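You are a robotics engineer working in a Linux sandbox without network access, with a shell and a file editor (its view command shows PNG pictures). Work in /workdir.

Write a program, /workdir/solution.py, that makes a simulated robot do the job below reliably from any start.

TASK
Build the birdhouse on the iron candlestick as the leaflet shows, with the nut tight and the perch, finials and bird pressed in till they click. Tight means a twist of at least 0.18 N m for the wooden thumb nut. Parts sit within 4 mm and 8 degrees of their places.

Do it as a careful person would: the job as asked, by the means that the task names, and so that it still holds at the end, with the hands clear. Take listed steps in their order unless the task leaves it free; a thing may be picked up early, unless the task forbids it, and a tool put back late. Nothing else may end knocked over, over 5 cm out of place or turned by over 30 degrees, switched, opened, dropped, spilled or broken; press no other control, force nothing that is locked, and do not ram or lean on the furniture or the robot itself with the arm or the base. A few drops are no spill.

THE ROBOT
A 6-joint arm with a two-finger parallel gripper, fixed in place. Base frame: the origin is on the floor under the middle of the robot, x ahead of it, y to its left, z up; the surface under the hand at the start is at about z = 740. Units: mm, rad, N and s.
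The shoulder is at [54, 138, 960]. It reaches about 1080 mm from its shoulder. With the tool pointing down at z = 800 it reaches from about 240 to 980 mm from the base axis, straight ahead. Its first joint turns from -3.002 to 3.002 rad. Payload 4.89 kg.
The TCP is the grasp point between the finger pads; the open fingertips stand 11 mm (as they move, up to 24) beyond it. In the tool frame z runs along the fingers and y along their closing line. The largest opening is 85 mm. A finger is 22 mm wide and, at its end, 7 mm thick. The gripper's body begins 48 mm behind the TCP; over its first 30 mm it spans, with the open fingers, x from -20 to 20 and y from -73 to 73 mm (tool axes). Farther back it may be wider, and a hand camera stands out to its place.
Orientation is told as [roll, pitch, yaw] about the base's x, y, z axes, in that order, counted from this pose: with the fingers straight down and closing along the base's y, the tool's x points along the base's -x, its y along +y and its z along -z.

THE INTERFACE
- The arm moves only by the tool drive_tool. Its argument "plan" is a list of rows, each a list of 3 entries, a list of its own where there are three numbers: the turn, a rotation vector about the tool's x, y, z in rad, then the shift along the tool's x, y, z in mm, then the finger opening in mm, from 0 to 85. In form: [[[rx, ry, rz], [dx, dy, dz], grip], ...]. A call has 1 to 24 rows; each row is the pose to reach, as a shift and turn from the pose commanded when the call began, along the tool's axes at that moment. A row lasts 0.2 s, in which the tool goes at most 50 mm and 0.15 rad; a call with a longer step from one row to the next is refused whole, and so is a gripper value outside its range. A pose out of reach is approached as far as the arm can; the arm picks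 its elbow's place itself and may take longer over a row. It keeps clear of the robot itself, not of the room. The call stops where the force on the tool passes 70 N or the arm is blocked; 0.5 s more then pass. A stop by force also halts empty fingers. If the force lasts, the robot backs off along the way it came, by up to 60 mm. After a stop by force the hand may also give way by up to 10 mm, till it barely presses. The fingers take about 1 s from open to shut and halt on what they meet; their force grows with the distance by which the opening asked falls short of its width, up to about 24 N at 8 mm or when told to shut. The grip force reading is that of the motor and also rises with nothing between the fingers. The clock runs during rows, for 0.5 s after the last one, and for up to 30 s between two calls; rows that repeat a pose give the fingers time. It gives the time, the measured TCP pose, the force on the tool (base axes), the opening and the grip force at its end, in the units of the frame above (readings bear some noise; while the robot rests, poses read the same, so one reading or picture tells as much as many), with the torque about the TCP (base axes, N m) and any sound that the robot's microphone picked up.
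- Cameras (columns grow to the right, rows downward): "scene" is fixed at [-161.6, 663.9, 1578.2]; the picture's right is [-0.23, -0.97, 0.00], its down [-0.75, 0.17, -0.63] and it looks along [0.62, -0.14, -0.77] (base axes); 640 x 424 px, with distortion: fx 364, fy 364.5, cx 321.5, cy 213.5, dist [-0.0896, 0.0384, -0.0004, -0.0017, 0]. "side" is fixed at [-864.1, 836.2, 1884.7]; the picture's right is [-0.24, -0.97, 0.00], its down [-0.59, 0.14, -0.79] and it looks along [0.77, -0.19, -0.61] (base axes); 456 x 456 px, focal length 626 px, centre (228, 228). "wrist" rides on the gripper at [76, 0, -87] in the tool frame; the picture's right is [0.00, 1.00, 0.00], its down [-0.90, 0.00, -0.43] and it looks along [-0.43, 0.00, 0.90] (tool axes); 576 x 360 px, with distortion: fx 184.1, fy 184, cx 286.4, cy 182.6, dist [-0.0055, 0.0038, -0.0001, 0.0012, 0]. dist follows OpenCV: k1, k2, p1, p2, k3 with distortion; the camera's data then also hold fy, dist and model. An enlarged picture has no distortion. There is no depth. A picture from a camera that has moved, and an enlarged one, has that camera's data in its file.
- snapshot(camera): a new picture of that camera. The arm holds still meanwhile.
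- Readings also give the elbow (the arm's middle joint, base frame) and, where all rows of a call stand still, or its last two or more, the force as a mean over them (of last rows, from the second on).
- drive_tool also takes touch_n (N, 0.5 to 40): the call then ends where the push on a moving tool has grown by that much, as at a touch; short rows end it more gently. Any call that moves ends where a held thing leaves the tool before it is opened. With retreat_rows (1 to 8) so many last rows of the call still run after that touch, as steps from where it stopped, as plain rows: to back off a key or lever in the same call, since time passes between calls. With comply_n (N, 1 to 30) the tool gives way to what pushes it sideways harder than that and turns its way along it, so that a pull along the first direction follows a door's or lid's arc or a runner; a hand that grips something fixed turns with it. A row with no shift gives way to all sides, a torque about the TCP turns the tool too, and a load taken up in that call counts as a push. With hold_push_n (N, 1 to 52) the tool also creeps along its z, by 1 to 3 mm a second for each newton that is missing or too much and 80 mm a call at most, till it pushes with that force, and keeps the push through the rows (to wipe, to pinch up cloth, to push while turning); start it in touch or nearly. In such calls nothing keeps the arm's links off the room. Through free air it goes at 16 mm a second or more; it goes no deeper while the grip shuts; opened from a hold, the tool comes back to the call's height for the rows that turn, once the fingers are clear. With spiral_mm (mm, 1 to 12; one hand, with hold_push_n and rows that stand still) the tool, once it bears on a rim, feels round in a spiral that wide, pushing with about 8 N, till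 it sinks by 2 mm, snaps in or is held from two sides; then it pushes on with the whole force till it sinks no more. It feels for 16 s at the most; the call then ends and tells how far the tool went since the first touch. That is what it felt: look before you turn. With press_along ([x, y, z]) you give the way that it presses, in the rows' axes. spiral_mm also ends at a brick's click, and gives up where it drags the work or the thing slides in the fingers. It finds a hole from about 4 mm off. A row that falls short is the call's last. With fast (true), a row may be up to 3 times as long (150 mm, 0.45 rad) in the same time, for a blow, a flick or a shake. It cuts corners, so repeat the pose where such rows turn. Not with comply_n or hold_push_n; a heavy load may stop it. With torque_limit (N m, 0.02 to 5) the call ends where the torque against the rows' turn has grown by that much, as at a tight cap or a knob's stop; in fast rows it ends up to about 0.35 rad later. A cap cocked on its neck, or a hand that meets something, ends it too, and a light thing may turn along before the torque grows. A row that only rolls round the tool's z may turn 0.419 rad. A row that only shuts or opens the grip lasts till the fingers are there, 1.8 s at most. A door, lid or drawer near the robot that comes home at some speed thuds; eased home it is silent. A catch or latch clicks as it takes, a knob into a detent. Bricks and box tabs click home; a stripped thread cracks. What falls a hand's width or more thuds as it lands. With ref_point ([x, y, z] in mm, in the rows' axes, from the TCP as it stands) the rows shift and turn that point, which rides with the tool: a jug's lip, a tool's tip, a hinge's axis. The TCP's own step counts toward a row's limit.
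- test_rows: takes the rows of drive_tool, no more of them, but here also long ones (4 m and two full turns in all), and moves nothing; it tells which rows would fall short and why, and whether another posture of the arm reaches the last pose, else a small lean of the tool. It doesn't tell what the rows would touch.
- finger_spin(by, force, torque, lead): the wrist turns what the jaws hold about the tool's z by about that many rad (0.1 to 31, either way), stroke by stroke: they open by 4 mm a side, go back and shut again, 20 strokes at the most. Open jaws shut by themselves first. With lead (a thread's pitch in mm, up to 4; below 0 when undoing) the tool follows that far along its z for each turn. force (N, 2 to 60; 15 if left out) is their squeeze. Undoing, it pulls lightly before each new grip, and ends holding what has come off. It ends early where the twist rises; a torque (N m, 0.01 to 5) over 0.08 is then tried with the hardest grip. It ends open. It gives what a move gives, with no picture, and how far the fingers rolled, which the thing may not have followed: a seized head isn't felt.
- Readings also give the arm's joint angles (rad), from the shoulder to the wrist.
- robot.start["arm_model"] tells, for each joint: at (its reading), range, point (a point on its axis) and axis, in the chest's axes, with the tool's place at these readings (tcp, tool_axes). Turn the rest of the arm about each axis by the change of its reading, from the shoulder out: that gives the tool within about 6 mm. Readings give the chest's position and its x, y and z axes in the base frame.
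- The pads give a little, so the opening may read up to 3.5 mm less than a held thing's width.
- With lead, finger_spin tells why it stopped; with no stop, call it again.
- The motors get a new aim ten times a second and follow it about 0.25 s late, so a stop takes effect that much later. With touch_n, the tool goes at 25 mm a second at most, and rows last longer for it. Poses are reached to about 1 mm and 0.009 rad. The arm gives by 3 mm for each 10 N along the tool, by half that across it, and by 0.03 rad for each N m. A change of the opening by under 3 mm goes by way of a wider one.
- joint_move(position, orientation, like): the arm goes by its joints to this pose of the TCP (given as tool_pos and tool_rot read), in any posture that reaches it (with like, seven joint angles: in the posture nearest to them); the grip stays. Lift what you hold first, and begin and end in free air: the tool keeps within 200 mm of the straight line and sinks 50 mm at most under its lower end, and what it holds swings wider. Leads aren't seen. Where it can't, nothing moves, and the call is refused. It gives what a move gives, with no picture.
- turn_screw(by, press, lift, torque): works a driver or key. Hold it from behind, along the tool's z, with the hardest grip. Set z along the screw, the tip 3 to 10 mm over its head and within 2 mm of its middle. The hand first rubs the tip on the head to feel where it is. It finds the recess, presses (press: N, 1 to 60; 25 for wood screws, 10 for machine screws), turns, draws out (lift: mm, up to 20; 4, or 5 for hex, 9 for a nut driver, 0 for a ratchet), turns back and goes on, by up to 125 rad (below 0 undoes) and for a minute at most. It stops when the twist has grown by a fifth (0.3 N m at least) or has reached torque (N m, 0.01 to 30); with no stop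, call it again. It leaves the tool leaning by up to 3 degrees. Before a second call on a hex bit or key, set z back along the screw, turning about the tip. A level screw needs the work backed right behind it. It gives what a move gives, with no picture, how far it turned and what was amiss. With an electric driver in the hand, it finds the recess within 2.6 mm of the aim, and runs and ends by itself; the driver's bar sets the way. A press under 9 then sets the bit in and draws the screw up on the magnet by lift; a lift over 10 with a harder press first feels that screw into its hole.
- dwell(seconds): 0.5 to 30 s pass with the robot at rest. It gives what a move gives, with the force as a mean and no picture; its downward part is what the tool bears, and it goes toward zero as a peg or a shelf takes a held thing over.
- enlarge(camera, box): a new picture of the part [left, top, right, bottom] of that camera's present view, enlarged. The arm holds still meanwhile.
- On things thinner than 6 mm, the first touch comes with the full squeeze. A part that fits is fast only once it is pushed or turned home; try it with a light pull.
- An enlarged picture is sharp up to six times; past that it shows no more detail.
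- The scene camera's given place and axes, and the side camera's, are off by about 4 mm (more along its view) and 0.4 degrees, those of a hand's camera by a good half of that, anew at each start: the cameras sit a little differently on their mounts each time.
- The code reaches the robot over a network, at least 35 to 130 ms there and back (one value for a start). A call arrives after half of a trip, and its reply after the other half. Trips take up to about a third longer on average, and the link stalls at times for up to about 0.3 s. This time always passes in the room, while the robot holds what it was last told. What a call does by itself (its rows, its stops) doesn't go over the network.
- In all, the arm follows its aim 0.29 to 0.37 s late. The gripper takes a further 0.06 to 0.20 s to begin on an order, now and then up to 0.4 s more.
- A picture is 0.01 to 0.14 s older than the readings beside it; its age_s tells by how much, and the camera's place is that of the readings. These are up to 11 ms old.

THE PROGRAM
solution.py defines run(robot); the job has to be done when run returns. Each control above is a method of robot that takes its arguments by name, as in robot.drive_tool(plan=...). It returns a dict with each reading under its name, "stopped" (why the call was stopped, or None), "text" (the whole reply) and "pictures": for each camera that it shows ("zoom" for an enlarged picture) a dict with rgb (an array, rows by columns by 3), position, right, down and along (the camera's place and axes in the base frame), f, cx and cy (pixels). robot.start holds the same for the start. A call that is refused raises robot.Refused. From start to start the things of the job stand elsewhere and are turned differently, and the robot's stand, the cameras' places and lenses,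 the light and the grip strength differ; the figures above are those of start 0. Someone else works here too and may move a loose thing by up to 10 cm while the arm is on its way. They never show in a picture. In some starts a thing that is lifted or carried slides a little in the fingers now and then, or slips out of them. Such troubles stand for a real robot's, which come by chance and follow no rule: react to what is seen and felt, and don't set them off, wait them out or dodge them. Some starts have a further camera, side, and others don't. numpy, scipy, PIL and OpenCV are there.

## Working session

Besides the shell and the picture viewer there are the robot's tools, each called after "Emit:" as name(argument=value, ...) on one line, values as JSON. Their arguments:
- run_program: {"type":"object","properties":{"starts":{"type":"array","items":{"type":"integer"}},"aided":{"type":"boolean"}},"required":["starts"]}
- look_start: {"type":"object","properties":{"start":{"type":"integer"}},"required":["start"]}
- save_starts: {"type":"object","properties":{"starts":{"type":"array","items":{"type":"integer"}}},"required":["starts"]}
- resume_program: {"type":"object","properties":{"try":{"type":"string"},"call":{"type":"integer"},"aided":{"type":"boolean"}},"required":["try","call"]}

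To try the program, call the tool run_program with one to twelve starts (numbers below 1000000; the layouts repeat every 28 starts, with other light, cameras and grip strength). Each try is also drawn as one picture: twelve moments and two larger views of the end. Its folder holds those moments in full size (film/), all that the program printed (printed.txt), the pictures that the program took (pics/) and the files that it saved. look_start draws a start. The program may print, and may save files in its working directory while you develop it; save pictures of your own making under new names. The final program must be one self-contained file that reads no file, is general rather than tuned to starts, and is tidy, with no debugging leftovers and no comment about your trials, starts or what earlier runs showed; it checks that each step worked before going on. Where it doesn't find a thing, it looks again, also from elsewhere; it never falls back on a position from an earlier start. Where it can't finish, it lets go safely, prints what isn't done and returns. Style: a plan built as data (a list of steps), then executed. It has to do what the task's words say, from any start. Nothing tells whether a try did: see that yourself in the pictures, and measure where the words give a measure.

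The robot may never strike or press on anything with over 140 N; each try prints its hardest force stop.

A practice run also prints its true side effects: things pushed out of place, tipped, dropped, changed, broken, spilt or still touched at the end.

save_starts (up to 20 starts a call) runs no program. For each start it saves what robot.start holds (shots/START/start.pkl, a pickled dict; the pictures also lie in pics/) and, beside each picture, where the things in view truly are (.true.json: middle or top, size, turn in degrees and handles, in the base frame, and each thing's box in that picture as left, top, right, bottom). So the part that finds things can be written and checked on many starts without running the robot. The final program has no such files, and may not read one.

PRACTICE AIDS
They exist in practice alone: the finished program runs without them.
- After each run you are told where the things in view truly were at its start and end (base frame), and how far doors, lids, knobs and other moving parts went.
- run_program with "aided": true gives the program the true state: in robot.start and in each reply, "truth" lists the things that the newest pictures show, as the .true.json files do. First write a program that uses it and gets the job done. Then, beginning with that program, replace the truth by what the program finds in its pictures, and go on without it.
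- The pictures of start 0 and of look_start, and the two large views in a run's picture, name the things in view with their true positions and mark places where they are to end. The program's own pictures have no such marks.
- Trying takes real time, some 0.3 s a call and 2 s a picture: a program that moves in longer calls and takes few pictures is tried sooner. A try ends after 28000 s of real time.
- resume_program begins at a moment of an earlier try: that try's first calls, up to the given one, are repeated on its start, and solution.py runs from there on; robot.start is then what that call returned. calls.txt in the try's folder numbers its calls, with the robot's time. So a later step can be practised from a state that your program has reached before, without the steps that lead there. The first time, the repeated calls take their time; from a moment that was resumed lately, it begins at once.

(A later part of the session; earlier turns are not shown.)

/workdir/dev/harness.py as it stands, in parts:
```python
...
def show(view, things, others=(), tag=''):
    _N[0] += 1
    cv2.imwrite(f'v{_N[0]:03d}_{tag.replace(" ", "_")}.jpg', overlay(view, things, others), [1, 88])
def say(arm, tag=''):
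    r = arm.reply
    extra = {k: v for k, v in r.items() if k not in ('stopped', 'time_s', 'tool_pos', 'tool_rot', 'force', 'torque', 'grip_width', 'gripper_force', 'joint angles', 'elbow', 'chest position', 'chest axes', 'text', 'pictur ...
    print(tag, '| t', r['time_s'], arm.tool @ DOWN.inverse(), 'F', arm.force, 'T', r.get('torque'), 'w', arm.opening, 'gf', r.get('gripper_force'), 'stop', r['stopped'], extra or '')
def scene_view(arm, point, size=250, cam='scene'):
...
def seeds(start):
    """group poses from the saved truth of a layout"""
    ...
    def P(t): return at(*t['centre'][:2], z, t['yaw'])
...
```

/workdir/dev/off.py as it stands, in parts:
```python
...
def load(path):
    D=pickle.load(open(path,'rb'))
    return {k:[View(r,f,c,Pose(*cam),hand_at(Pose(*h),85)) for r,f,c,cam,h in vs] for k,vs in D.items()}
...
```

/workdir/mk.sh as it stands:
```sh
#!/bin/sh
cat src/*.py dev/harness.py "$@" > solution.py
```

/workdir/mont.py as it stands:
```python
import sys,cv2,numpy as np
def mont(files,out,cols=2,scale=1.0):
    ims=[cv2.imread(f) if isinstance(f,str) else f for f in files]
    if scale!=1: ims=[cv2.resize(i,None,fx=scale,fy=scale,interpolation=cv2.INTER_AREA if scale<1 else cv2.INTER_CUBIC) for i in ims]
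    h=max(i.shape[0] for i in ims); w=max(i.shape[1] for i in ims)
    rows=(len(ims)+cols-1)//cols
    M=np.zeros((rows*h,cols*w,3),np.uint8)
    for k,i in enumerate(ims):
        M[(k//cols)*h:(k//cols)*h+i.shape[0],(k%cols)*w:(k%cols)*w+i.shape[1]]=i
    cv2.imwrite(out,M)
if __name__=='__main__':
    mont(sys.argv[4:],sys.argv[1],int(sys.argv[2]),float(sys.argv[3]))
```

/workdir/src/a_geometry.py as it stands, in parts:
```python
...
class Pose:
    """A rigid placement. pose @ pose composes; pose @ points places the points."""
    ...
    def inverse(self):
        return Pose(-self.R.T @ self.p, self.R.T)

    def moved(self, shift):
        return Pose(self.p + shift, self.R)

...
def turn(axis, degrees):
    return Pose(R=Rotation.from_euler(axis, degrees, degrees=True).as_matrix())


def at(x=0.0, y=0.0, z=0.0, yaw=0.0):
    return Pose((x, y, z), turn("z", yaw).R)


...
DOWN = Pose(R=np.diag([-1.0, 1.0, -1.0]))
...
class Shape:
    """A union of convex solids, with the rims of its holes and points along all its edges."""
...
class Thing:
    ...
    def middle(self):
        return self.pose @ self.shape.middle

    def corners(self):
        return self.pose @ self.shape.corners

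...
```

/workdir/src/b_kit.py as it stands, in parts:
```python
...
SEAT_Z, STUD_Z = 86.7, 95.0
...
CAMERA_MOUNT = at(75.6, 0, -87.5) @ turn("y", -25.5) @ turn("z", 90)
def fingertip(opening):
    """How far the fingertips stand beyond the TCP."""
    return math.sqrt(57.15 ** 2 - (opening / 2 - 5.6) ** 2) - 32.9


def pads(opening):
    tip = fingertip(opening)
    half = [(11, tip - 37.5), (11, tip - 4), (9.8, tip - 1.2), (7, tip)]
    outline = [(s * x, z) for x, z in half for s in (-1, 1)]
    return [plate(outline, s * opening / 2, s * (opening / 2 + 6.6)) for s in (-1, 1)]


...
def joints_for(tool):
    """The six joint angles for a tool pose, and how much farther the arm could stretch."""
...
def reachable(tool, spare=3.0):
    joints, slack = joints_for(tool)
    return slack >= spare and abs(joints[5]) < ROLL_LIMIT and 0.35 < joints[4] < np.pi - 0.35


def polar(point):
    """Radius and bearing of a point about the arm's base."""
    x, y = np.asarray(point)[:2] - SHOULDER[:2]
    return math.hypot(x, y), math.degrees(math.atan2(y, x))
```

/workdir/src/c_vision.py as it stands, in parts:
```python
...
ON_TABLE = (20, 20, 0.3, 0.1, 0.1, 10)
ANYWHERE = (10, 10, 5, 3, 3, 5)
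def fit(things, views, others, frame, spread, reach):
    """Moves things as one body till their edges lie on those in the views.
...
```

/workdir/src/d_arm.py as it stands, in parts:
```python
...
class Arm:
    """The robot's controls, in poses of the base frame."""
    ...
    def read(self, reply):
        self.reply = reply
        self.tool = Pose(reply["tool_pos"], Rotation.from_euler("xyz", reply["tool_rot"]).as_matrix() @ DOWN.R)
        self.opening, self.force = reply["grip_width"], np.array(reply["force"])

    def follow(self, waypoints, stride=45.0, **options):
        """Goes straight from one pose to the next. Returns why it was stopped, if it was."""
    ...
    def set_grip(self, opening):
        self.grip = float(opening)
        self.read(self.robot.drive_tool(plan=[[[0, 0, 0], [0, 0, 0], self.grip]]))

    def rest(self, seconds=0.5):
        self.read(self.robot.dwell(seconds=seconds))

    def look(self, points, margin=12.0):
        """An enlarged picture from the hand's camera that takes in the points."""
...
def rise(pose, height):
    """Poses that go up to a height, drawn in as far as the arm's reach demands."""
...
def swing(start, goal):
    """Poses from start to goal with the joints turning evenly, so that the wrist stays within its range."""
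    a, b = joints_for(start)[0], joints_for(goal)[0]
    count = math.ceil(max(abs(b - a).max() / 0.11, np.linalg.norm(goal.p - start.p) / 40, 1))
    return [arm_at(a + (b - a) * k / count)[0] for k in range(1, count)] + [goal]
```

```bash
cd /workdir && cat >> dev/harness.py <<'EOF'
class Lab:
    """scratch bench for experiments"""
    def __init__(s, robot, start, state=None):
        s.a = Arm(robot); s.W = seeds(start); s.held = None
        if state:
            st = _pk.load(open(state, 'rb'))
            for n, (p, R) in st['W'].items(): s.W[n].pose = Pose(p, R)
            s.a.mount = Pose(*st['mount']); s.a.aim = Pose(*st['aim']); s.a.grip = st['grip']
            if st['held']: s.held = s.W[st['held']]; s.inhand = Pose(*st['inhand'])
    def save(s, name):
        t = lambda P: (P.p, P.R)
        _pk.dump(dict(W={n: t(x.pose) for n, x in s.W.items()}, mount=t(s.a.mount), aim=t(s.a.aim), grip=s.a.grip, held=s.held and s.held.name, inhand=s.held and t(s.inhand)), open(name + '.pkl', 'wb'))
        print('SAVED', name, 'at t', s.a.reply['time_s'])
    def all(s):
        if s.held: s.held.pose = s.a.tool @ s.inhand
        return list(s.W.values())
    def travel(s, goal, h=1000):
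        a = s.a; up = rise(a.aim, h); dn = rise(goal, h)[::-1] + [goal]
        if not reachable(goal, 0): print('UNREACHABLE', joints_for(goal))
        if a.follow(up + swing((up or [a.aim])[-1], dn[0]) + dn[1:]): say(a, 'STOP')
    def camera_at(s, point, dist, yaw, tilt, off=10, side=0):
        R = turn('z', yaw) @ turn('y', tilt) @ DOWN
        return R.moved(np.array(point) - R @ (CAMERA_MOUNT @ turn('x', off) @ turn('y', side) @ (Z * dist)))
    def calibrate(s):
        a = s.a; f = s.W['floor']; az = polar(f.middle())[1]; views = []
        for yaw, tilt, side in ((-70, 0, -20), (0, -28, 0), (0, 0, 25), (70, 0, 20)):
            s.travel(s.camera_at(f.middle(), 270, az + yaw, tilt, 10, side), 960); a.rest(); views.append(a.look(f.corners(), 20))
        t = Thing('hand', Shape(pads(85.2)), a.tool); pv = a.look(t.corners(), 8)
        cal, f.pose = calibrate(f, views, pv, t); a.mount = a.mount @ cal; print('cal', cal, f.pose)
    def locate(s, names, spread=ON_TABLE, reach=5, view=None, frame=None, tag=None):
        T = [s.W[n] for n in names]; O = s.all()
        v = view or s.a.look(np.concatenate([t.corners() for t in T]))
        m, q = fit(T, [v], O, frame or T[0].pose, spread, reach); old = T[0].pose
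        for t in T: t.pose = m @ t.pose
        print('locate', names[0], old.inverse() @ T[0].pose, 'q %.2f' % q); show(v, T, O, tag or names[0]); return v
    def hold(s, name): s.held = s.W[name]; s.inhand = s.a.tool.inverse() @ s.held.pose
    def inspect(s, spread=(3, 1, 3, 1, 5, 1), reach=4):
        s.all(); old = s.inhand; v = s.locate([s.held.name], spread, reach, frame=s.a.tool @ at(z=15), tag='held'); s.hold(s.held.name); print('   in hand', s.inhand); return v
    def side(s, point, size=200, things=()):
        for cam in ('scene',): show(scene_view(s.a, point, size, cam), things, s.all(), 'scene')
def pinch(point, width, yaw=0, tilt=0, lean=0):
    return at(*point, yaw) @ turn('x', lean) @ turn('y', tilt) @ DOWN @ at(z=-fingertip(width))
def best_roll(options): return min(options, key=lambda T: abs(joints_for(T)[0][5]) + 10 * (not reachable(T, 0)))
EOF
cat > dev/e3.py <<'EOF'
START=0
def run(robot):
    L=Lab(robot,START); a=L.a; W=L.W
    L.calibrate(); L.save('cal')
    c=W['candlestick']; f=W['floor']; az=polar(c.pose.p)[1]
    L.travel(L.camera_at(c.pose@[0,0,50],240,az,0,10),960); a.rest(); L.locate(['candlestick'])
    seat=min((c.pose@at(z=SEAT_Z,yaw=k*90) for k in range(4)),key=lambda P:abs((P.yaw()+90-az+180)%360-180))
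    g=pinch((0,-63.2,2.5),16.5,90)
    G=f.pose@g
    L.travel(G.moved(Z*90),960); a.set_grip(45); L.locate(['floor'])
    G=f.pose@g; a.follow([G.moved(Z*25),G],20); say(a,'at'); a.set_grip(0); say(a,'closed'); L.hold('floor')
    a.follow([G.moved(Z*40)],10); a.rest(2); say(a,'lifted'); L.inspect((2,2,2,3,3,3)); a.rest(5); L.inspect((2,2,2,3,3,3))
    T=seat@L.inhand.inverse()
    L.travel(T.moved(Z*30),960); a.rest(); say(a,'hover'); v=L.inspect((2,2,2,3,3,3)); L.locate(['candlestick'],view=v); L.side(seat.p)
    L.save('floor_hover')
    T=seat@L.inhand.inverse(); print('target',T@DOWN.inverse())
    a.follow([T.moved(Z*15)]); say(a,'over')
    a.follow([T.moved(-Z*3)],2,touch_n=6); say(a,'down'); print(a.reply['text'])
    a.rest(1); say(a); L.side(seat.p)
    L.all(); L.held=None; a.set_grip(40); say(a,'open'); a.follow([a.aim.moved(Z*90)]); a.rest(); L.locate(['floor'],ANYWHERE); print('vs seat',seat.inverse()@f.pose)
    L.save('floor')
    n=W['nut']; n.pose=at(*n.pose.p,az); g=pinch((0,0,3),34)
    L.travel((n.pose@g).moved(Z*90),960); a.set_grip(65); L.locate(['nut'],(20,20,.3,.1,.1,.01)); G=n.pose@g
    a.follow([G.moved(Z*30),G],20); a.set_grip(0); say(a,'closed'); L.hold('nut'); a.follow([G.moved(Z*40)],20); L.inspect()
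    T=at(*(f.pose@[0,0,STUD_Z-SEAT_Z]),az)@L.inhand.inverse()
    L.travel(T.moved(Z*15),960); a.rest(); L.inspect(); L.save('nut_hover'); print('target',T@DOWN.inverse())
    a.follow([T.moved(-Z*10)],2,touch_n=4); say(a,'down'); L.side(seat.p,120); L.save('nut_touch')
    for k in range(4):
        a.read(robot.finger_spin(by=20,force=15,torque=0.25,lead=1.25)); say(a,'spin'); print(a.reply['text']); L.side(seat.p,120)
EOF
./mk.sh dev/e3.py
```

```text
(no output)
```

Emit:
run_program(starts=[0], aided=true)

```text
start 0: the program ran to its end; ended at 267 s after 60 calls; force stops 0; side effects: none; picture: runs/012_start0/film.png
truly, at the start (base frame, mm): iron candlestick middle [453.0, 491.0, 787.0], turned -29.0 degrees; birdhouse floor middle [267.0, 565.0, 753.0], turned -39.0 degrees; plain back gable middle [273.0, 825.0, 815.0], turned -49.0 degrees; front gable middle [367.0, 716.0, 816.0], turned -49.0 degrees; side wall middle [606.0, 518.0, 784.0], turned -41.0 degrees; side wall middle [688.0, 448.0, 784.0], turned -41.0 degrees; birdhouse roof middle [501.0, 308.0, 786.0], turned -132.0 degrees; fence picket middle [688.0, 313.0, 773.0], turned -42.0 degrees; fence picket middle [722.0, 350.0, 773.0], turned -42.0 degrees; fence picket middle [756.0, 387.0, 773.0], turned -42.0 degrees; fence picket middle [724.0, 281.0, 773.0], turned -42.0 degrees; fence picket middle [757.0, 317.0, 773.0], turned -42.0 degrees; fence picket middle [791.0, 354.0, 773.0], turned -42.0 degrees; wooden thumb nut middle [498.0, 632.0, 749.0], turned -141.0 degrees; pine perch middle [103.0, 710.0, 777.0], turned -72.0 degrees; ridge finial middle [179.0, 735.0, 774.0], turned -72.0 degrees
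truly, at the end (base frame, mm): iron candlestick middle [452.0, 492.0, 787.0], turned -29.0 degrees; birdhouse floor middle [263.0, 556.0, 753.0], turned -40.0 degrees; plain back gable middle [273.0, 825.0, 815.0], turned -49.0 degrees; front gable middle [367.0, 716.0, 816.0], turned -49.0 degrees; side wall middle [606.0, 518.0, 784.0], turned -41.0 degrees; side wall middle [688.0, 448.0, 784.0], turned -41.0 degrees; birdhouse roof middle [501.0, 308.0, 786.0], turned -132.0 degrees; fence picket middle [688.0, 313.0, 773.0], turned -42.0 degrees; fence picket middle [722.0, 350.0, 773.0], turned -42.0 degrees; fence picket middle [756.0, 387.0, 773.0], turned -42.0 degrees; fence picket middle [724.0, 281.0, 773.0], turned -42.0 degrees; fence picket middle [757.0, 317.0, 773.0], turned -42.0 degrees; fence picket middle [791.0, 354.0, 773.0], turned -42.0 degrees; wooden thumb nut middle [452.0, 492.0, 836.0], turned -140.0 degrees; pine perch middle [103.0, 710.0, 777.0], turned -72.0 degrees; ridge finial middle [179.0, 735.0, 774.0], turned -72.0 degrees
kes': 7}
time_s: 150.2
tool_pos: [451.1, 491.9, 857.9]
tool_rot: [0.035, 0.033, -1.89]
force: [0.7, 0.2, 0.1]
mean force: [0.08, -0.12, 0.01]
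torque: [0.02, -0.03, -0.03]
grip_width: 50.4
gripper_force: 0.0
joint angles: [0.689, 0.478, 0.0, 1.759, 2.285, 1.583, 2.58]
elbow: [208.4, 130.6, 1336.1]
chest position: [-0.0, -0.2, 959.8]
chest axes: [[1.0, 0.0, 0.0], [0.0, 1.0, 0.0], [0.0, 0.0, 1.0]]
fingers rolled: 18.5
strokes: 7
spin | t 216.0 <[450.5 491.2 856.2] [   2.41    1.6  -108.4 ]> F [ 0.5 -0.6 -0.8] T [0.01, -0.05, 0.03] w 50.4 gf 0.0 stop None {'mean force': [0.22, 0.0, 0.0], 'fingers rolled': 15.708, 'strokes': 6}
time_s: 216.0
tool_pos: [450.5, 491.2, 856.2]
tool_rot: [0.042, 0.028, -1.892]
force: [0.5, -0.6, -0.8]
mean force: [0.22, 0.0, 0.0]
torque: [0.01, -0.05, 0.03]
grip_width: 50.4
gripper_force: 0.0
joint angles: [0.693, 0.48, 0.0, 1.761, 2.286, 1.592, 2.583]
elbow: [206.4, 133.1, 1336.8]
chest position: [-0.0, -0.2, 959.8]
chest axes: [[1.0, 0.0, 0.0], [0.0, 1.0, 0.0], [0.0, 0.0, 1.0]]
fingers rolled: 15.708
strokes: 6
spin | t 253.7 <[450.8 491.8 856.3] [-0.4  -2.58 28.42]> F [0.  0.3 0. ] T [-0.04, 0.03, -0.01] w 50.4 gf 0.0 stop the twist at the wrist rose to the torque asked for {'mean force': [0.21, 0.03, -0.13], 'fingers rolled': 3.56, 'strokes': 4}
time_s: 253.7
tool_pos: [450.8, 491.8, 856.3]
tool_rot: [-0.007, -0.045, 0.496]
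force: [0.0, 0.3, 0.0]
mean force: [0.21, 0.03, -0.13]
torque: [-0.04, 0.03, -0.01]
grip_width: 50.4
gripper_force: 0.0
joint angles: [0.689, 0.482, 0.0, 1.758, 2.281, 1.587, 0.195]
elbow: [206.4, 133.1, 1336.8]
chest position: [-0.0, -0.2, 959.8]
chest axes: [[1.0, 0.0, 0.0], [0.0, 1.0, 0.0], [0.0, 0.0, 1.0]]
fingers rolled: 3.56
strokes: 4
stopped: the twist at the wrist rose to the torque asked for
spin | t 266.9 <[450.7 491.8 856.4] [ 0.   -2.69 18.96]> F [-0.1 -0.8  0.5] T [0.01, 0.02, 0.02] w 49.7 gf 0.0 stop the twist at the wrist rose to the torque asked for {'mean force': [0.07, 0.05, -0.03], 'fingers rolled': 0.0, 'strokes': 2}
time_s: 266.9
tool_pos: [450.7, 491.8, 856.4]
tool_rot: [0.0, -0.047, 0.331]
force: [-0.1, -0.8, 0.5]
mean force: [0.07, 0.05, -0.03]
torque: [0.01, 0.02, 0.02]
grip_width: 49.7
gripper_force: 0.0
joint angles: [0.691, 0.48, 0.0, 1.759, 2.283, 1.588, 0.358]
elbow: [206.4, 133.1, 1336.8]
chest position: [-0.0, -0.2, 959.8]
chest axes: [[1.0, 0.0, 0.0], [0.0, 1.0, 0.0], [0.0, 0.0, 1.0]]
fingers rolled: 0.0
strokes: 2
stopped: the twist at the wrist rose to the torque asked for
```

```bash
cd /workdir && grep -v -E '^(time_s|tool_|force|mean force|torque|grip|joint|elbow|chest|fingers|strokes)' runs/012_start0/printed.txt | cut -c1-230 | head -50; python3 mont.py /tmp/m.png 4 0.52 runs/012_start0/v0*.jpg
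```

```text
cal <[ 1.38 -3.78 -0.84] [ 0.11  0.07 -0.06]> <[280.47 581.67 751.95] [ -0.1   -0.01 -39.21]>
SAVED cal at t 23.5
locate candlestick <[-0.38 -0.04 -0.2 ] [-0.07  0.04  0.43]> q 0.85
locate floor <[-0.02 -0.04  0.2 ] [-0.02 -0.   -0.02]> q 0.77
at | t 39.2 <[240.8 532.8 778.8] [-0.17  0.11 50.76]> F [-0.8  0.1 -0.6] T [0.06, 0.04, 0.0] w 45.3 gf 0.1 stop None {"joints allow a turn about the tool's z of": [2.793, -3.142]}
closed | t 41.2 <[240.9 532.7 778.8] [-0.17  0.11 50.76]> F [-0.1  0.  -0.2] T [0.05, -0.03, 0.03] w 40.1 gf 24.2 stop None {'mean force': [0.09, -0.03, 0.2], "joints allow a turn about the tool's z of": [2.793, -3.142]}
lifted | t 45.5 <[241.4 532.  818.5] [-0.11  0.23 50.76]> F [ 0.2  0.3 -1.6] T [-0.06, 0.07, 0.0] w 40.1 gf 23.3 stop None {'mean force': [0.03, -0.04, -1.47]}
locate floor <[0.34 0.26 0.05] [-0.01  0.03  0.14]> q 0.90
   in hand <[-63.24   0.09  26.47] [179.99  -0.19 -90.14]>
locate floor <[ 0.06 -0.04  0.04] [-0.01 -0.   -0.02]> q 0.88
   in hand <[-63.2    0.03  26.43] [179.98  -0.19 -90.12]>
STOP | t 53.2 <[242.1 531.3 938.7] [-0.29  0.11 50.76]> F [ 0.6  0.3 -0.3] T [0.04, -0.06, 0.02] w 0.0 gf 19.0 stop stopped in row 7: the held thing left the tool; the commanded pose is now the measured one {"joints allow a turn a
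hover | t 54.2 <[241.9 531.5 938.2] [-0.29  0.   50.76]> F [ 0.5  0.7 -0.3] T [0.01, 0.01, 0.01] w 0.0 gf 19.6 stop None {'mean force': [-0.12, 0.06, -0.3]}
locate floor <[-0.65  0.28 -0.27] [ 0.71 -0.39 -0.13]> q 0.20
   in hand <[-63.48   0.68  26.7 ] [-179.31    0.19  -89.98]>
locate candlestick <[ 0.37  0.24 -0.1 ] [0.04 0.04 0.35]> q 0.63
SAVED floor_hover at t 54.2
target <[423.26 435.39 854.43] [ 0.23  0.76 61.45]>
over | t 56.2 <[423.7 435.6 869. ] [ 0.29  0.63 61.59]> F [ 0.5 -0.2 -0.6] T [0.01, 0.01, -0.01] w 0.0 gf 19.6 stop None {"joints allow a turn about the tool's z of": [3.491, -2.618]}
down | t 58.8 <[423.3 435.2 851.3] [ 0.11  0.63 61.59]> F [-0.6  0.8  0.5] T [0.01, 0.02, -0.01] w 0.0 gf 19.5 stop None {"joints allow a turn about the tool's z of": [3.491, -2.618]}
 | t 60.3 <[423.3 435.2 851.2] [ 0.11  0.63 61.59]> F [ 0.6 -0.2  0.4] T [-0.01, -0.03, 0.0] w 0.0 gf 19.6 stop None {'mean force': [0.08, -0.07, 0.07]}
open | t 61.9 <[423.3 435.2 851.2] [ 0.11  0.63 61.59]> F [ 0.8 -1.  -0.4] T [0.02, -0.01, 0.0] w 40.1 gf 0.0 stop None {'mean force': [-0.04, 0.03, 0.05], "joints allow a turn about the tool's z of": [3.491, -2.618]}
locate floor <[-1.15  0.15  0.49] [0.43 0.36 0.33]> q 0.15
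vs seat <[-1.13  0.06 -2.6 ] [0.56 0.24 0.48]>
SAVED floor at t 64.1
locate nut <[-0.12 -0.44 -0.08] [ 0. -0.  0.]> q 0.47
closed | t 72.7 <[498.8 630.4 765.9] [ 0.    0.11 51.39]> F [ 0.  -0.4  1. ] T [0.03, 0.01, -0.03] w 33.2 gf 23.6 stop None {'mean force': [-0.05, -0.18, -0.05], "joints allow a turn about the tool's z of": [3.142, -2.967]}
locate nut <[-0.13 -1.13 -0.24] [ 0.1   2.53 -0.02]> q 0.70
   in hand <[-0.55  0.05 25.82] [-179.9    -2.42 -179.91]>
locate nut <[-0.09 -0.05  0.04] [0.11 0.37 0.01]> q 0.72
   in hand <[-0.46 -0.   25.77] [-179.79   -2.78 -179.91]>
SAVED nut_hover at t 79.3
target <[450.75 490.44 858.36] [-0.1  -2.42 51.42]>
down | t 81.8 <[450.8 490.6 860.7] [ 0.   -2.18 51.39]> F [ 0.1 -1.  -0.7] T [0.04, -0.01, 0.02] w 33.2 gf 23.9 stop stopped in row 9: the force on the tool changed by as much as was asked; the commanded pose now lies on the row's
SAVED nut_touch at t 81.8
spin | t 150.2 <[451.1 491.9 857.9] [   2.01    1.89 -108.29]> F [0.7 0.2 0.1] T [0.02, -0.03, -0.03] w 50.4 gf 0.0 stop None {'mean force': [0.08, -0.12, 0.01], 'fingers rolled': 18.5, 'strokes': 7}
spin | t 216.0 <[450.5 491.2 856.2] [   2.41    1.6  -108.4 ]> F [ 0.5 -0.6 -0.8] T [0.01, -0.05, 0.03] w 50.4 gf 0.0 stop None {'mean force': [0.22, 0.0, 0.0], 'fingers rolled': 15.708, 'strokes': 6}
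spin | t 253.7 <[450.8 491.8 856.3] [-0.4  -2.58 28.42]> F [0.  0.3 0. ] T [-0.04, 0.03, -0.01] w 50.4 gf 0.0 stop the twist at the wrist rose to the torque asked for {'mean force': [0.21, 0.03, -0.13], 'fingers rolled': 3.56, 'st
stopped: the twist at the wrist rose to the torque asked for
spin | t 266.9 <[450.7 491.8 856.4] [ 0.   -2.69 18.96]> F [-0.1 -0.8  0.5] T [0.01, 0.02, 0.02] w 49.7 gf 0.0 stop the twist at the wrist rose to the torque asked for {'mean force': [0.07, 0.05, -0.03], 'fingers rolled': 0.0, 'st
stopped: the twist at the wrist rose to the torque asked for
```

View /tmp/m.png

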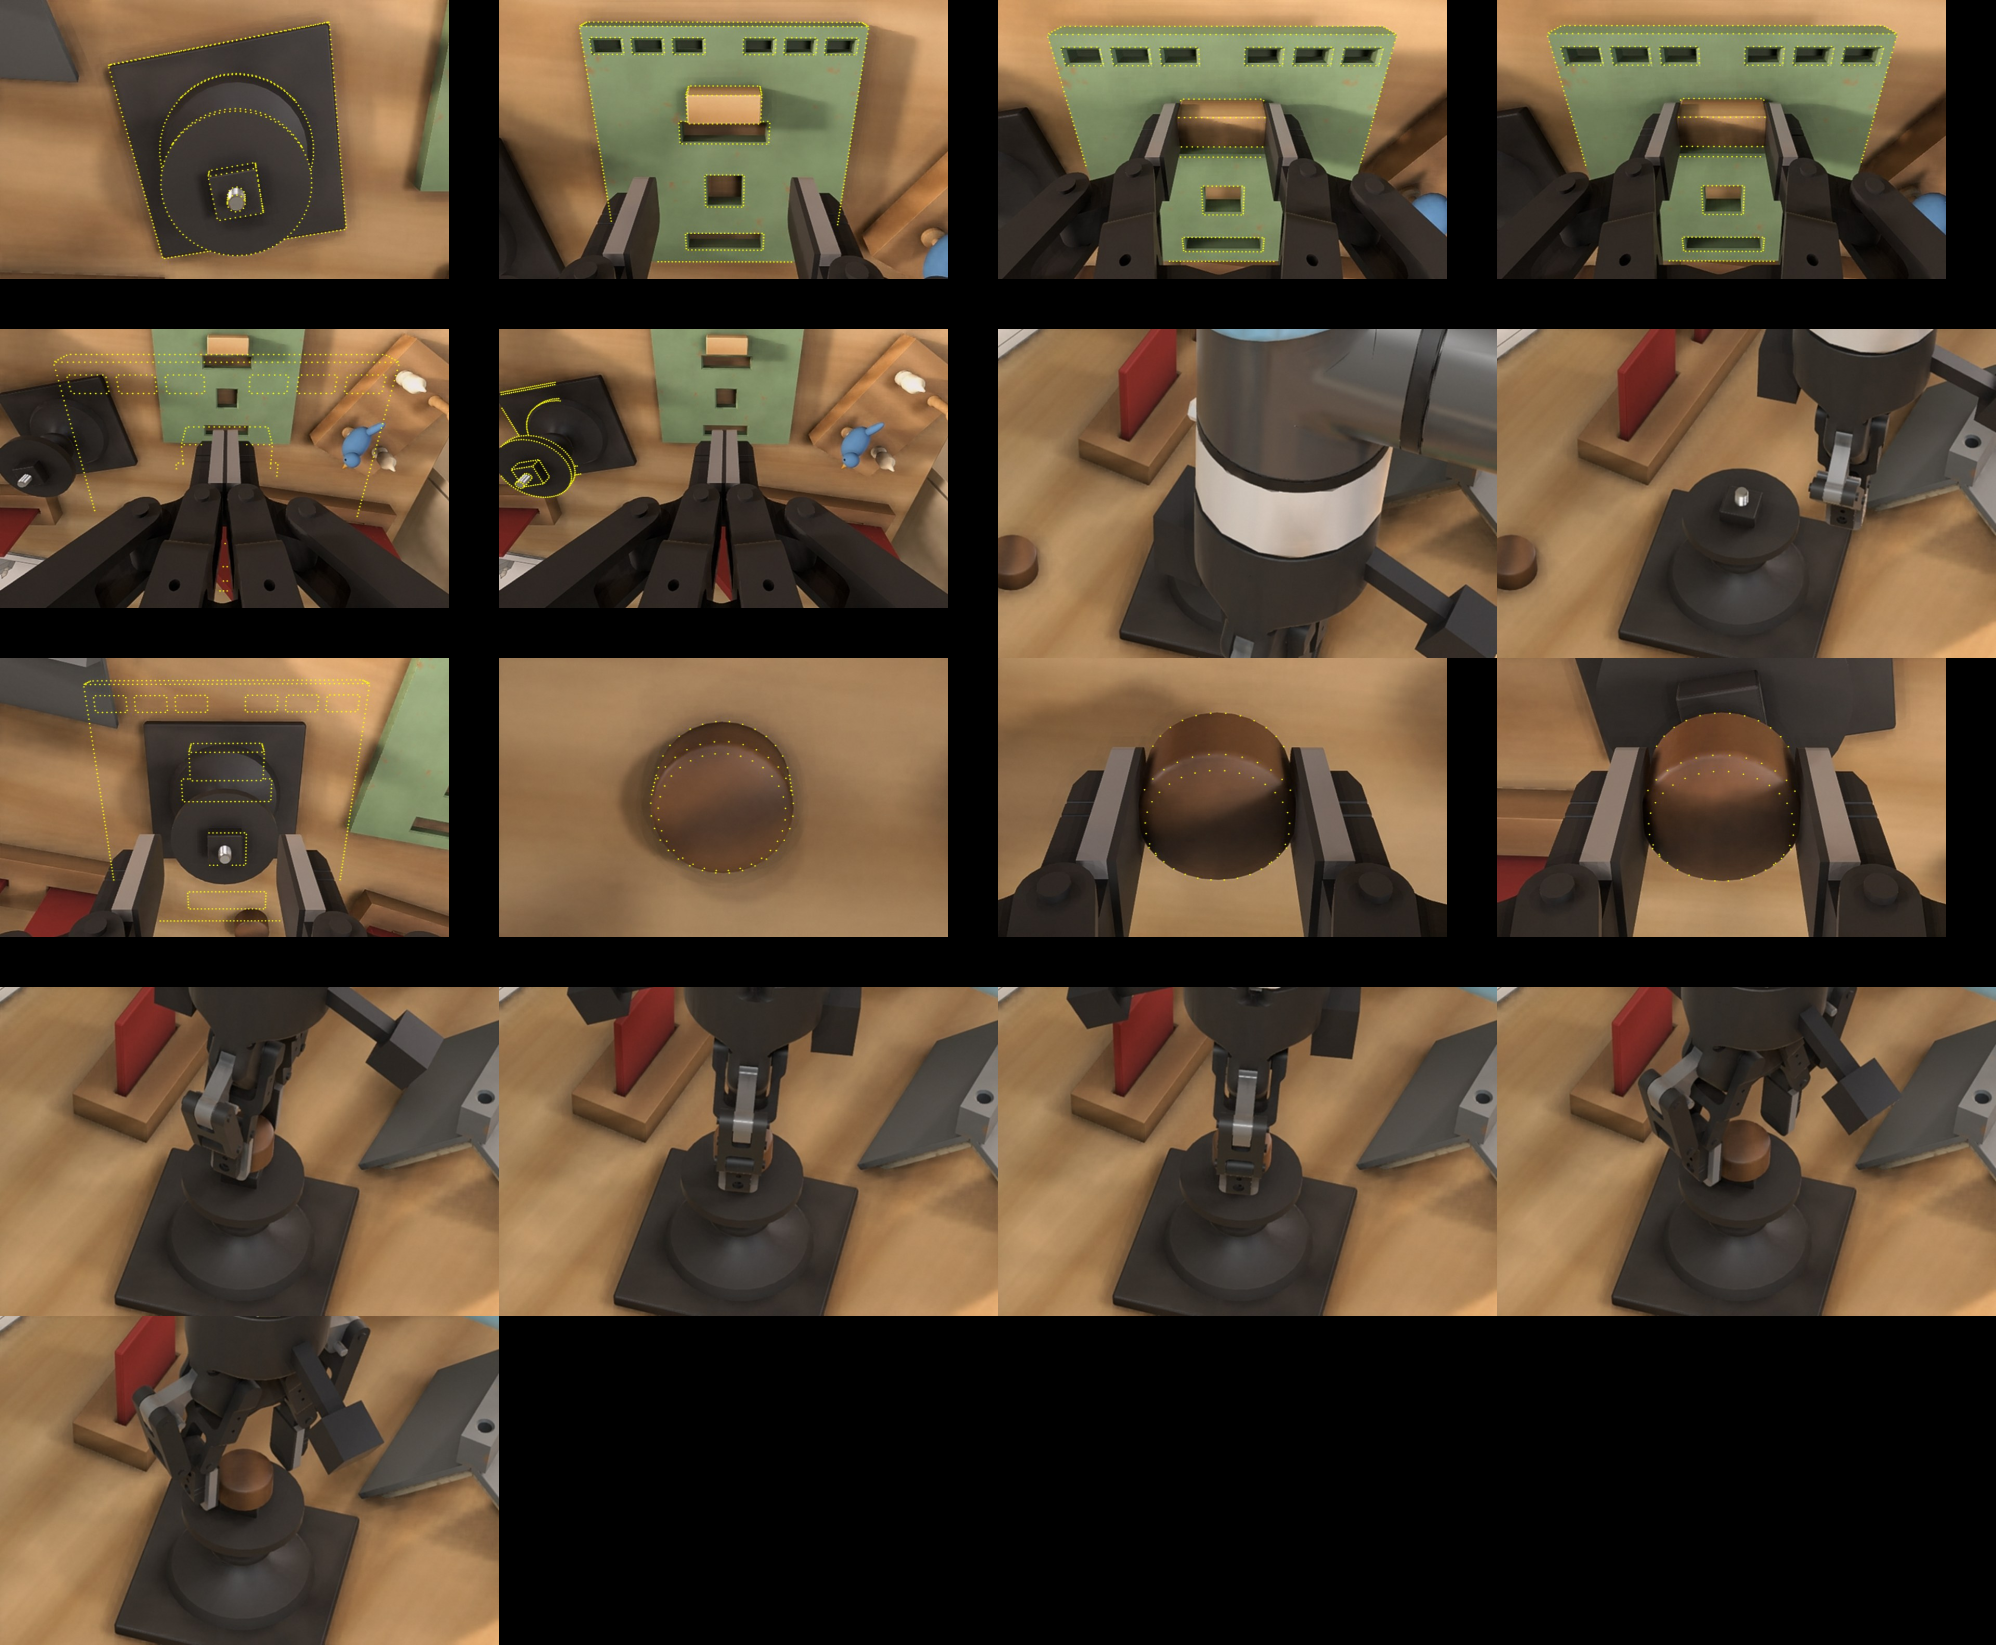

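```bash
cd /workdir && cut -c1-170 runs/012_start0/calls.txt | sed -n 1,40p; grep -A3 "^down" runs/012_start0/printed.txt | cut -c150-600
```

```text
1 4.5 s drive_tool
2 5.6 s dwell
3 5.7 s enlarge
4 10.0 s drive_tool
5 11.1 s dwell
6 11.2 s enlarge
7 14.5 s drive_tool
8 15.6 s dwell
9 15.7 s enlarge
10 21.3 s drive_tool
11 22.4 s drive_tool
12 23.5 s dwell
13 23.5 s enlarge
14 23.6 s enlarge
15 29.5 s drive_tool
16 31.0 s drive_tool
17 32.1 s dwell
18 32.1 s enlarge
19 35.4 s drive_tool
20 37.1 s drive_tool
21 37.2 s enlarge
22 39.2 s drive_tool
23 41.2 s drive_tool
24 43.0 s drive_tool
25 45.5 s dwell
26 45.6 s enlarge
27 51.2 s dwell
28 51.3 s enlarge
29 53.2 s drive_tool
30 54.2 s dwell
31 54.3 s enlarge
32 54.4 s enlarge
33 56.2 s drive_tool
34 58.8 s drive_tool
35 60.3 s dwell
36 60.4 s enlarge
37 61.9 s drive_tool
38 63.1 s drive_tool
39 64.1 s dwell
40 64.2 s enlarge
the tool's z of": [3.491, -2.618]}




he tool changed by as much as was asked; the commanded pose now lies on the row's line, as far along as the tool got {"joints allow a turn about the tool's z of": [3.142, -2.793], 'stopped in row 9': "the force on the tool changed by as much as was asked; the commanded pose now lies on the row's line, as far along as the tool got"}

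0.12, 0.01], 'fingers rolled': 18.5, 'strokes': 7}
```

```bash
cd /workdir && python3 - <<'EOF'
s=open('dev/harness.py').read()
s=s.replace("""'text', 'pictures', 'truth', 'arm_model')}""","""'text', 'pictures', 'truth', 'arm_model') and not k.startswith(('joints allow', 'stopped in'))}""")
s=s.replace("""'stop', r['stopped'], extra or '')""","""'stop', (r['stopped'] or '')[:75], extra or '')""")
s=s.replace("def travel(s, goal, h=1000):","def travel(s, goal, h=1000, stride=45):").replace("if a.follow(up + swing((up or [a.aim])[-1], dn[0]) + dn[1:]): say(a, 'STOP')","if a.follow(up + swing((up or [a.aim])[-1], dn[0]) + dn[1:], stride): say(a, 'STOP'); return True")
s=s.replace("def pinch(","""    def pick(s, name, g, group, opening, lift, spread=ON_TABLE, own=None, h=1000):
        a = s.a; t = s.W[name]; G = t.pose @ g
        s.travel((rise(G, G.p[2] + 80) or [G])[-1], h); a.set_grip(opening); v = s.locate(group, spread, 9)
        if own: s.locate([name], own, 2)
        G = t.pose @ g; a.follow(rise(G, G.p[2] + 50)[::-1] + [G], 20); a.set_grip(0); say(a, 'closed'); s.hold(name)
        a.follow([G.moved(Z * lift)], 6); say(a, 'lifted')
def pinch(""")
open('dev/harness.py','w').write(s)
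EOF
cat > dev/e4.py <<'EOF'
START=0
def run(robot):
    L=Lab(robot,START,'/workdir/runs/012_start0/cal.pkl'); a=L.a; W=L.W
    c=W['candlestick']; f=W['floor']; az=polar(c.pose.p)[1]
    L.travel(L.camera_at(c.pose@[0,0,50],240,az,0,10),960); a.rest(); L.locate(['candlestick'])
    seat=min((c.pose@at(z=SEAT_Z,yaw=k*90) for k in range(4)),key=lambda P:abs((P.yaw()+90-az+180)%360-180))
    g=pinch((0,-63.2,2.5),40,90)
    for k in range(3):
        P0=f.pose; L.pick('floor',g,['floor'],65,30)
        if not L.travel((seat@L.inhand.inverse()).moved(Z*30),960,10): break
        L.held=None; f.pose=P0; a.set_grip(85); L.travel((P0@g).moved(Z*120),960); L.locate(['floor'],ON_TABLE,20)
    a.rest(); say(a,'hover'); v=L.inspect((2,2,2,3,3,3)); L.locate(['candlestick'],view=v); L.side(seat.p)
    L.save('floor_hover')
    T=seat@L.inhand.inverse(); print('target',T@DOWN.inverse())
    a.follow([T.moved(Z*15)]); say(a,'over')
    a.follow([T.moved(-Z*3)],2,touch_n=6); say(a,'down')
    a.rest(1); say(a); L.side(seat.p)
    L.all(); L.held=None; a.set_grip(55); say(a,'open'); a.follow([a.aim.moved(Z*90)]); a.rest(); L.locate(['floor'],ANYWHERE); print('vs seat',seat.inverse()@f.pose)
    L.save('floor')
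    n=W['nut']; n.pose=at(*n.pose.p,az); g=pinch((0,0,3),34)
    L.pick('nut',g,['nut'],65,30,(20,20,.3,.1,.1,.01))
    T=at(*(f.pose@[0,0,STUD_Z-SEAT_Z]),az)@L.inhand.inverse()
    L.travel(T.moved(Z*15),960); a.rest(); L.inspect((3,1,3,.1,.1,.1)); L.save('nut_hover'); T=at(*(f.pose@[0,0,STUD_Z-SEAT_Z]),az)@L.inhand.inverse(); print('target',T@DOWN.inverse())
    a.follow([T.moved(-Z*10)],2,touch_n=4); say(a,'down'); L.save('nut_touch'); L.held=None
    for k in range(4):
        a.read(robot.finger_spin(by=31,force=15,torque=0.25,lead=1.25)); say(a,'spin')
        if a.reply['stopped']: break
    a.aim=a.tool; a.grip=60; a.follow([a.aim.moved(Z*100)]); a.rest(); L.locate(['floor'],ANYWHERE); print('vs seat',seat.inverse()@f.pose); n.pose=f.pose; L.locate(['nut'],(3,3,3,.1,.1,.1)); L.side(seat.p)
    L.save('nut')
EOF
./mk.sh dev/e4.py
```

```text
(no output)
```

Emit:
resume_program(try="012_start0", call=14, aided=true)

```text
start 0: the program crashed; ended at 32 s after 3 calls; force stops 0; side effects: none; picture: runs/013_start0/film.png
truly, at the start (base frame, mm): iron candlestick middle [453.0, 491.0, 787.0], turned -29.0 degrees; birdhouse floor middle [267.0, 565.0, 753.0], turned -39.0 degrees; plain back gable middle [273.0, 825.0, 815.0], turned -49.0 degrees; front gable middle [367.0, 716.0, 816.0], turned -49.0 degrees; side wall middle [606.0, 518.0, 784.0], turned -41.0 degrees; side wall middle [688.0, 448.0, 784.0], turned -41.0 degrees; birdhouse roof middle [501.0, 308.0, 786.0], turned -132.0 degrees; fence picket middle [688.0, 313.0, 773.0], turned -42.0 degrees; fence picket middle [722.0, 350.0, 773.0], turned -42.0 degrees; fence picket middle [756.0, 387.0, 773.0], turned -42.0 degrees; fence picket middle [724.0, 281.0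, 773.0], turned -42.0 degrees; fence picket middle [757.0, 317.0, 773.0], turned -42.0 degrees; fence picket middle [791.0, 354.0, 773.0], turned -42.0 degrees; wooden thumb nut middle [498.0, 632.0, 749.0], turned -141.0 degrees; pine perch middle [103.0, 710.0, 777.0], turned -72.0 degrees; ridge finial middle [179.0, 735.0, 774.0], turned -72.0 degrees
truly, at the end (base frame, mm): iron candlestick middle [453.0, 491.0, 787.0], turned -29.0 degrees; birdhouse floor middle [267.0, 565.0, 753.0], turned -39.0 degrees; plain back gable middle [273.0, 825.0, 815.0], turned -49.0 degrees; front gable middle [367.0, 716.0, 816.0], turned -49.0 degrees; side wall middle [606.0, 518.0, 784.0], turned -41.0 degrees; side wall middle [688.0, 448.0, 784.0], turned -41.0 degrees; birdhouse roof middle [501.0, 308.0, 786.0], turned -132.0 degrees; fence picket middle [688.0, 313.0, 773.0], turned -42.0 degrees; fence picket middle [722.0, 350.0, 773.0], turned -42.0 degrees; fence picket middle [756.0, 387.0, 773.0], turned -42.0 degrees; fence picket middle [724.0, 281.0, 773.0], turned -42.0 degrees; fence picket middle [757.0, 317.0, 773.0], turned -42.0 degrees; fence picket middle [791.0, 354.0, 773.0], turned -42.0 degrees; wooden thumb nut middle [498.0, 632.0, 749.0], turned -141.0 degrees; pine perch middle [103.0, 710.0, 777.0], turned -72.0 degrees; ridge finial middle [179.0, 735.0, 774.0], turned -72.0 degrees
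Traceback (most recent call last):
  File "solution.py", line 658, in run
    L.travel(L.camera_at(c.pose@[0,0,50],240,az,0,10),960); a.rest(); L.locate(['candlestick'])
                                                                      ~~~~~~~~^^^^^^^^^^^^^^^^^
  File "solution.py", line 636, in locate
    v = view or s.a.look(np.concatenate([t.corners() for t in T]))
                ~~~~~~~~^^^^^^^^^^^^^^^^^^^^^^^^^^^^^^^^^^^^^^^^^^
  File "solution.py", line 523, in look
    wide = self.robot.start["pictures"]["wrist"]
           ~~~~~~~~~~~~~~~~~~~~~~~~~~~~^^^^^^^^^
KeyError: 'wrist'
```

```bash
cd /workdir && python3 - <<'EOF'
s=open('dev/harness.py').read()
s=s.replace("        s.a = Arm(robot); s.W = seeds(start)","        if state: robot.start['pictures'] = _pk.load(open(f'/workdir/shots/{start % 28}/start.pkl', 'rb'))['pictures']\n        s.a = Arm(robot); s.W = seeds(start)")
open('dev/harness.py','w').write(s)
EOF
./mk.sh dev/e4.py
```

```text
(no output)
```

Emit:
resume_program(try="012_start0", call=14, aided=true)

```text
start 0: the program ran to its end; ended at 258 s after 42 calls; force stops 0; side effects: none; picture: runs/014_start0/film.png
truly, at the start (base frame, mm): iron candlestick middle [453.0, 491.0, 787.0], turned -29.0 degrees; birdhouse floor middle [267.0, 565.0, 753.0], turned -39.0 degrees; plain back gable middle [273.0, 825.0, 815.0], turned -49.0 degrees; front gable middle [367.0, 716.0, 816.0], turned -49.0 degrees; side wall middle [606.0, 518.0, 784.0], turned -41.0 degrees; side wall middle [688.0, 448.0, 784.0], turned -41.0 degrees; birdhouse roof middle [501.0, 308.0, 786.0], turned -132.0 degrees; fence picket middle [688.0, 313.0, 773.0], turned -42.0 degrees; fence picket middle [722.0, 350.0, 773.0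], turned -42.0 degrees; fence picket middle [756.0, 387.0, 773.0], turned -42.0 degrees; fence picket middle [724.0, 281.0, 773.0], turned -42.0 degrees; fence picket middle [757.0, 317.0, 773.0], turned -42.0 degrees; fence picket middle [791.0, 354.0, 773.0], turned -42.0 degrees; wooden thumb nut middle [498.0, 632.0, 749.0], turned -141.0 degrees; pine perch middle [103.0, 710.0, 777.0], turned -72.0 degrees; ridge finial middle [179.0, 735.0, 774.0], turned -72.0 degrees
truly, at the end (base frame, mm): iron candlestick middle [452.0, 491.0, 787.0], turned -29.0 degrees; birdhouse floor middle [442.0, 472.0, 828.0], turned -28.0 degrees; plain back gable middle [273.0, 825.0, 815.0], turned -49.0 degrees; front gable middle [367.0, 716.0, 816.0], turned -49.0 degrees; side wall middle [606.0, 518.0, 784.0], turned -41.0 degrees; side wall middle [688.0, 448.0, 784.0], turned -41.0 degrees; birdhouse roof middle [501.0, 308.0, 786.0], turned -132.0 degrees; fence picket middle [688.0, 313.0, 773.0], turned -42.0 degrees; fence picket middle [722.0, 350.0, 773.0], turned -42.0 degrees; fence picket middle [756.0, 387.0, 773.0], turned -42.0 degrees; fence picket middle [724.0, 281.0, 773.0], turned -42.0 degrees; fence picket middle [757.0, 317.0, 773.0], turned -42.0 degrees; fence picket middle [791.0, 354.0, 773.0], turned -42.0 degrees; wooden thumb nut middle [452.0, 491.0, 836.0], turned -155.0 degrees; pine perch middle [103.0, 710.0, 777.0], turned -72.0 degrees; ridge finial middle [179.0, 735.0, 774.0], turned -72.0 degrees
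d <[-63.34   0.02  24.62] [-179.97   -0.21  -90.15]>
locate candlestick <[0. 0. 0.] [0. 0. 0.]> q 0.00
SAVED floor_hover at t 56.3
target <[422.2  435.69 851.65] [-0.16  0.12 61.27]>
over | t 57.5 <[422.7 434.7 866. ] [-0.17 -0.23 61.13]> F [ 0.5 -0.1 -2.1] T [-0.01, 0.05, 0.0] w 40.2 gf 23.7 stop  
down | t 60.0 <[422.5 435.5 852. ] [-0.11  0.   61.54]> F [ 0.2 -0.3  0.3] T [-0.01, 0.0, -0.04] w 40.2 gf 23.9 stop stopped in row 9: the force on the tool changed by as much as was asked; th 
 | t 61.6 <[422.5 435.5 852. ] [-0.11  0.   61.54]> F [0.1 0.7 0.5] T [0.01, 0.01, 0.02] w 40.2 gf 23.9 stop  {'mean force': [-0.01, 0.09, 0.07]}
open | t 63.0 <[422.5 435.5 852. ] [-0.11  0.   61.54]> F [-0.6 -0.2 -1.2] T [0.03, 0.01, -0.03] w 55.4 gf 0.0 stop  {'mean force': [0.24, 0.09, 0.29]}
locate floor <[-0.07 -0.17  0.03] [-0.22  0.02 -0.03]> q 0.72
vs seat <[-0.02 -0.14  0.52] [-0.1   0.07  0.23]>
SAVED floor at t 65.3
locate nut <[ 0.04 -0.33 -0.08] [ 0. -0.  0.]> q 0.53
closed | t 74.3 <[498.5 632.7 765.4] [ 0.    0.23 51.22]> F [ 0.2  0.3 -0.1] T [-0.01, 0.02, -0.01] w 33.1 gf 24.0 stop  {'mean force': [-0.16, -0.03, -0.05]}
lifted | t 76.2 <[498.5 632.4 795. ] [ 0.11  0.23 51.22]> F [-0.6  0.4 -0.3] T [-0.02, 0.03, 0.02] w 33.1 gf 24.0 stop  
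locate nut <[ 0.42  0.34 -0.5 ] [-0.  0. -0.]> q 0.62
   in hand <[ 0.3  -0.04 25.58] [-180.      0.23  179.9 ]>
SAVED nut_hover at t 81.3
target <[452.82 491.41 861.3 ] [-0.    0.23 51.22]>
down | t 83.9 <[452.5 491.4 860.1] [ 0.    0.23 51.22]> F [0.2 0.4 0.5] T [-0.04, 0.02, 0.03] w 33.1 gf 24.0 stop stopped in row 10: the force on the tool changed by as much as was asked; t 
SAVED nut_touch at t 83.9
spin | t 152.2 <[452.6 491.4 856.2] [  -0.4     0.8  -108.52]> F [ 0.2  0.1 -0.3] T [-0.01, -0.01, 0.02] w 50.2 gf 0.0 stop  {'mean force': [0.12, 0.02, -0.06], 'fingers rolled': 18.5, 'strokes': 7}
spin | t 219.2 <[452.2 490.9 853.9] [   0.      0.92 -107.72]> F [ 0.  -0.7  0.3] T [-0.02, 0.01, 0.02] w 50.2 gf 0.1 stop  {'mean force': [0.01, -0.19, 0.05], 'fingers rolled': 15.708, 'strokes': 6}
spin | t 255.6 <[452.6 491.3 854. ] [ 0.29 -0.69 41.71]> F [ 0.1 -0.3  0.1] T [0.01, -0.01, 0.01] w 50.2 gf 0.2 stop the twist at the wrist rose to the torque asked for {'mean force': [0.14, -0.14, -0.06], 'fingers rolled': 3.473, 'strokes': 4}
locate floor <[-0.42 -0.47 -0.16] [-0.04 -0.19 -0.1 ]> q 0.70
vs seat <[-0.43 -0.62  0.36] [-0.14 -0.12  0.13]>
locate nut <[ 0.74  1.16 -0.49] [-0.  0.  0.]> q 0.55
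SAVED nut at t 258.0
```

```bash
cd /workdir && head -12 runs/014_start0/printed.txt | cut -c1-200; tail -3 runs/014_start0/calls.txt; python3 mont.py /tmp/m.png 4 0.5 runs/014_start0/v0*.jpg
```

```text
locate candlestick <[-0.44 -0.16 -0.2 ] [-0.09  0.04  0.43]> q 0.85
locate floor <[0.03 0.22 0.17] [-0.04 -0.01 -0.04]> q 0.78
closed | t 40.6 <[240.6 532.9 777.1] [ 0.    0.17 50.59]> F [-1.1 -0.6  0.2] T [0.06, -0.06, 0.05] w 40.2 gf 24.1 stop  {'mean force': [0.11, -0.01, 0.22]}
lifted | t 42.4 <[240.3 532.1 807.4] [-0.11  0.17 50.59]> F [ 0.1  0.2 -0.6] T [0.0, 0.03, -0.01] w 40.2 gf 23.9 stop  
hover | t 56.3 <[422.  435.8 881.2] [-0.17 -0.23 61.13]> F [ 0.6 -1.1 -1. ] T [-0.04, 0.05, 0.0] w 40.2 gf 23.3 stop  {'mean force': [0.14, -0.18, -1.43]}
locate floor <[0.1  0.05 0.18] [-0.01  0.23  0.  ]> q 0.82
   in hand <[-63.34   0.02  24.62] [-179.97   -0.21  -90.15]>
locate candlestick <[0. 0. 0.] [0. 0. 0.]> q 0.00
SAVED floor_hover at t 56.3
target <[422.2  435.69 851.65] [-0.16  0.12 61.27]>
over | t 57.5 <[422.7 434.7 866. ] [-0.17 -0.23 61.13]> F [ 0.5 -0.1 -2.1] T [-0.01, 0.05, 0.0] w 40.2 gf 23.7 stop  
down | t 60.0 <[422.5 435.5 852. ] [-0.11  0.   61.54]> F [ 0.2 -0.3  0.3] T [-0.01, 0.0, -0.04] w 40.2 gf 23.9 stop stopped in row 9: the force on the tool changed by as much as was asked; th 
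54 258.1 s enlarge
55 258.2 s enlarge
56 258.3 s enlarge
```

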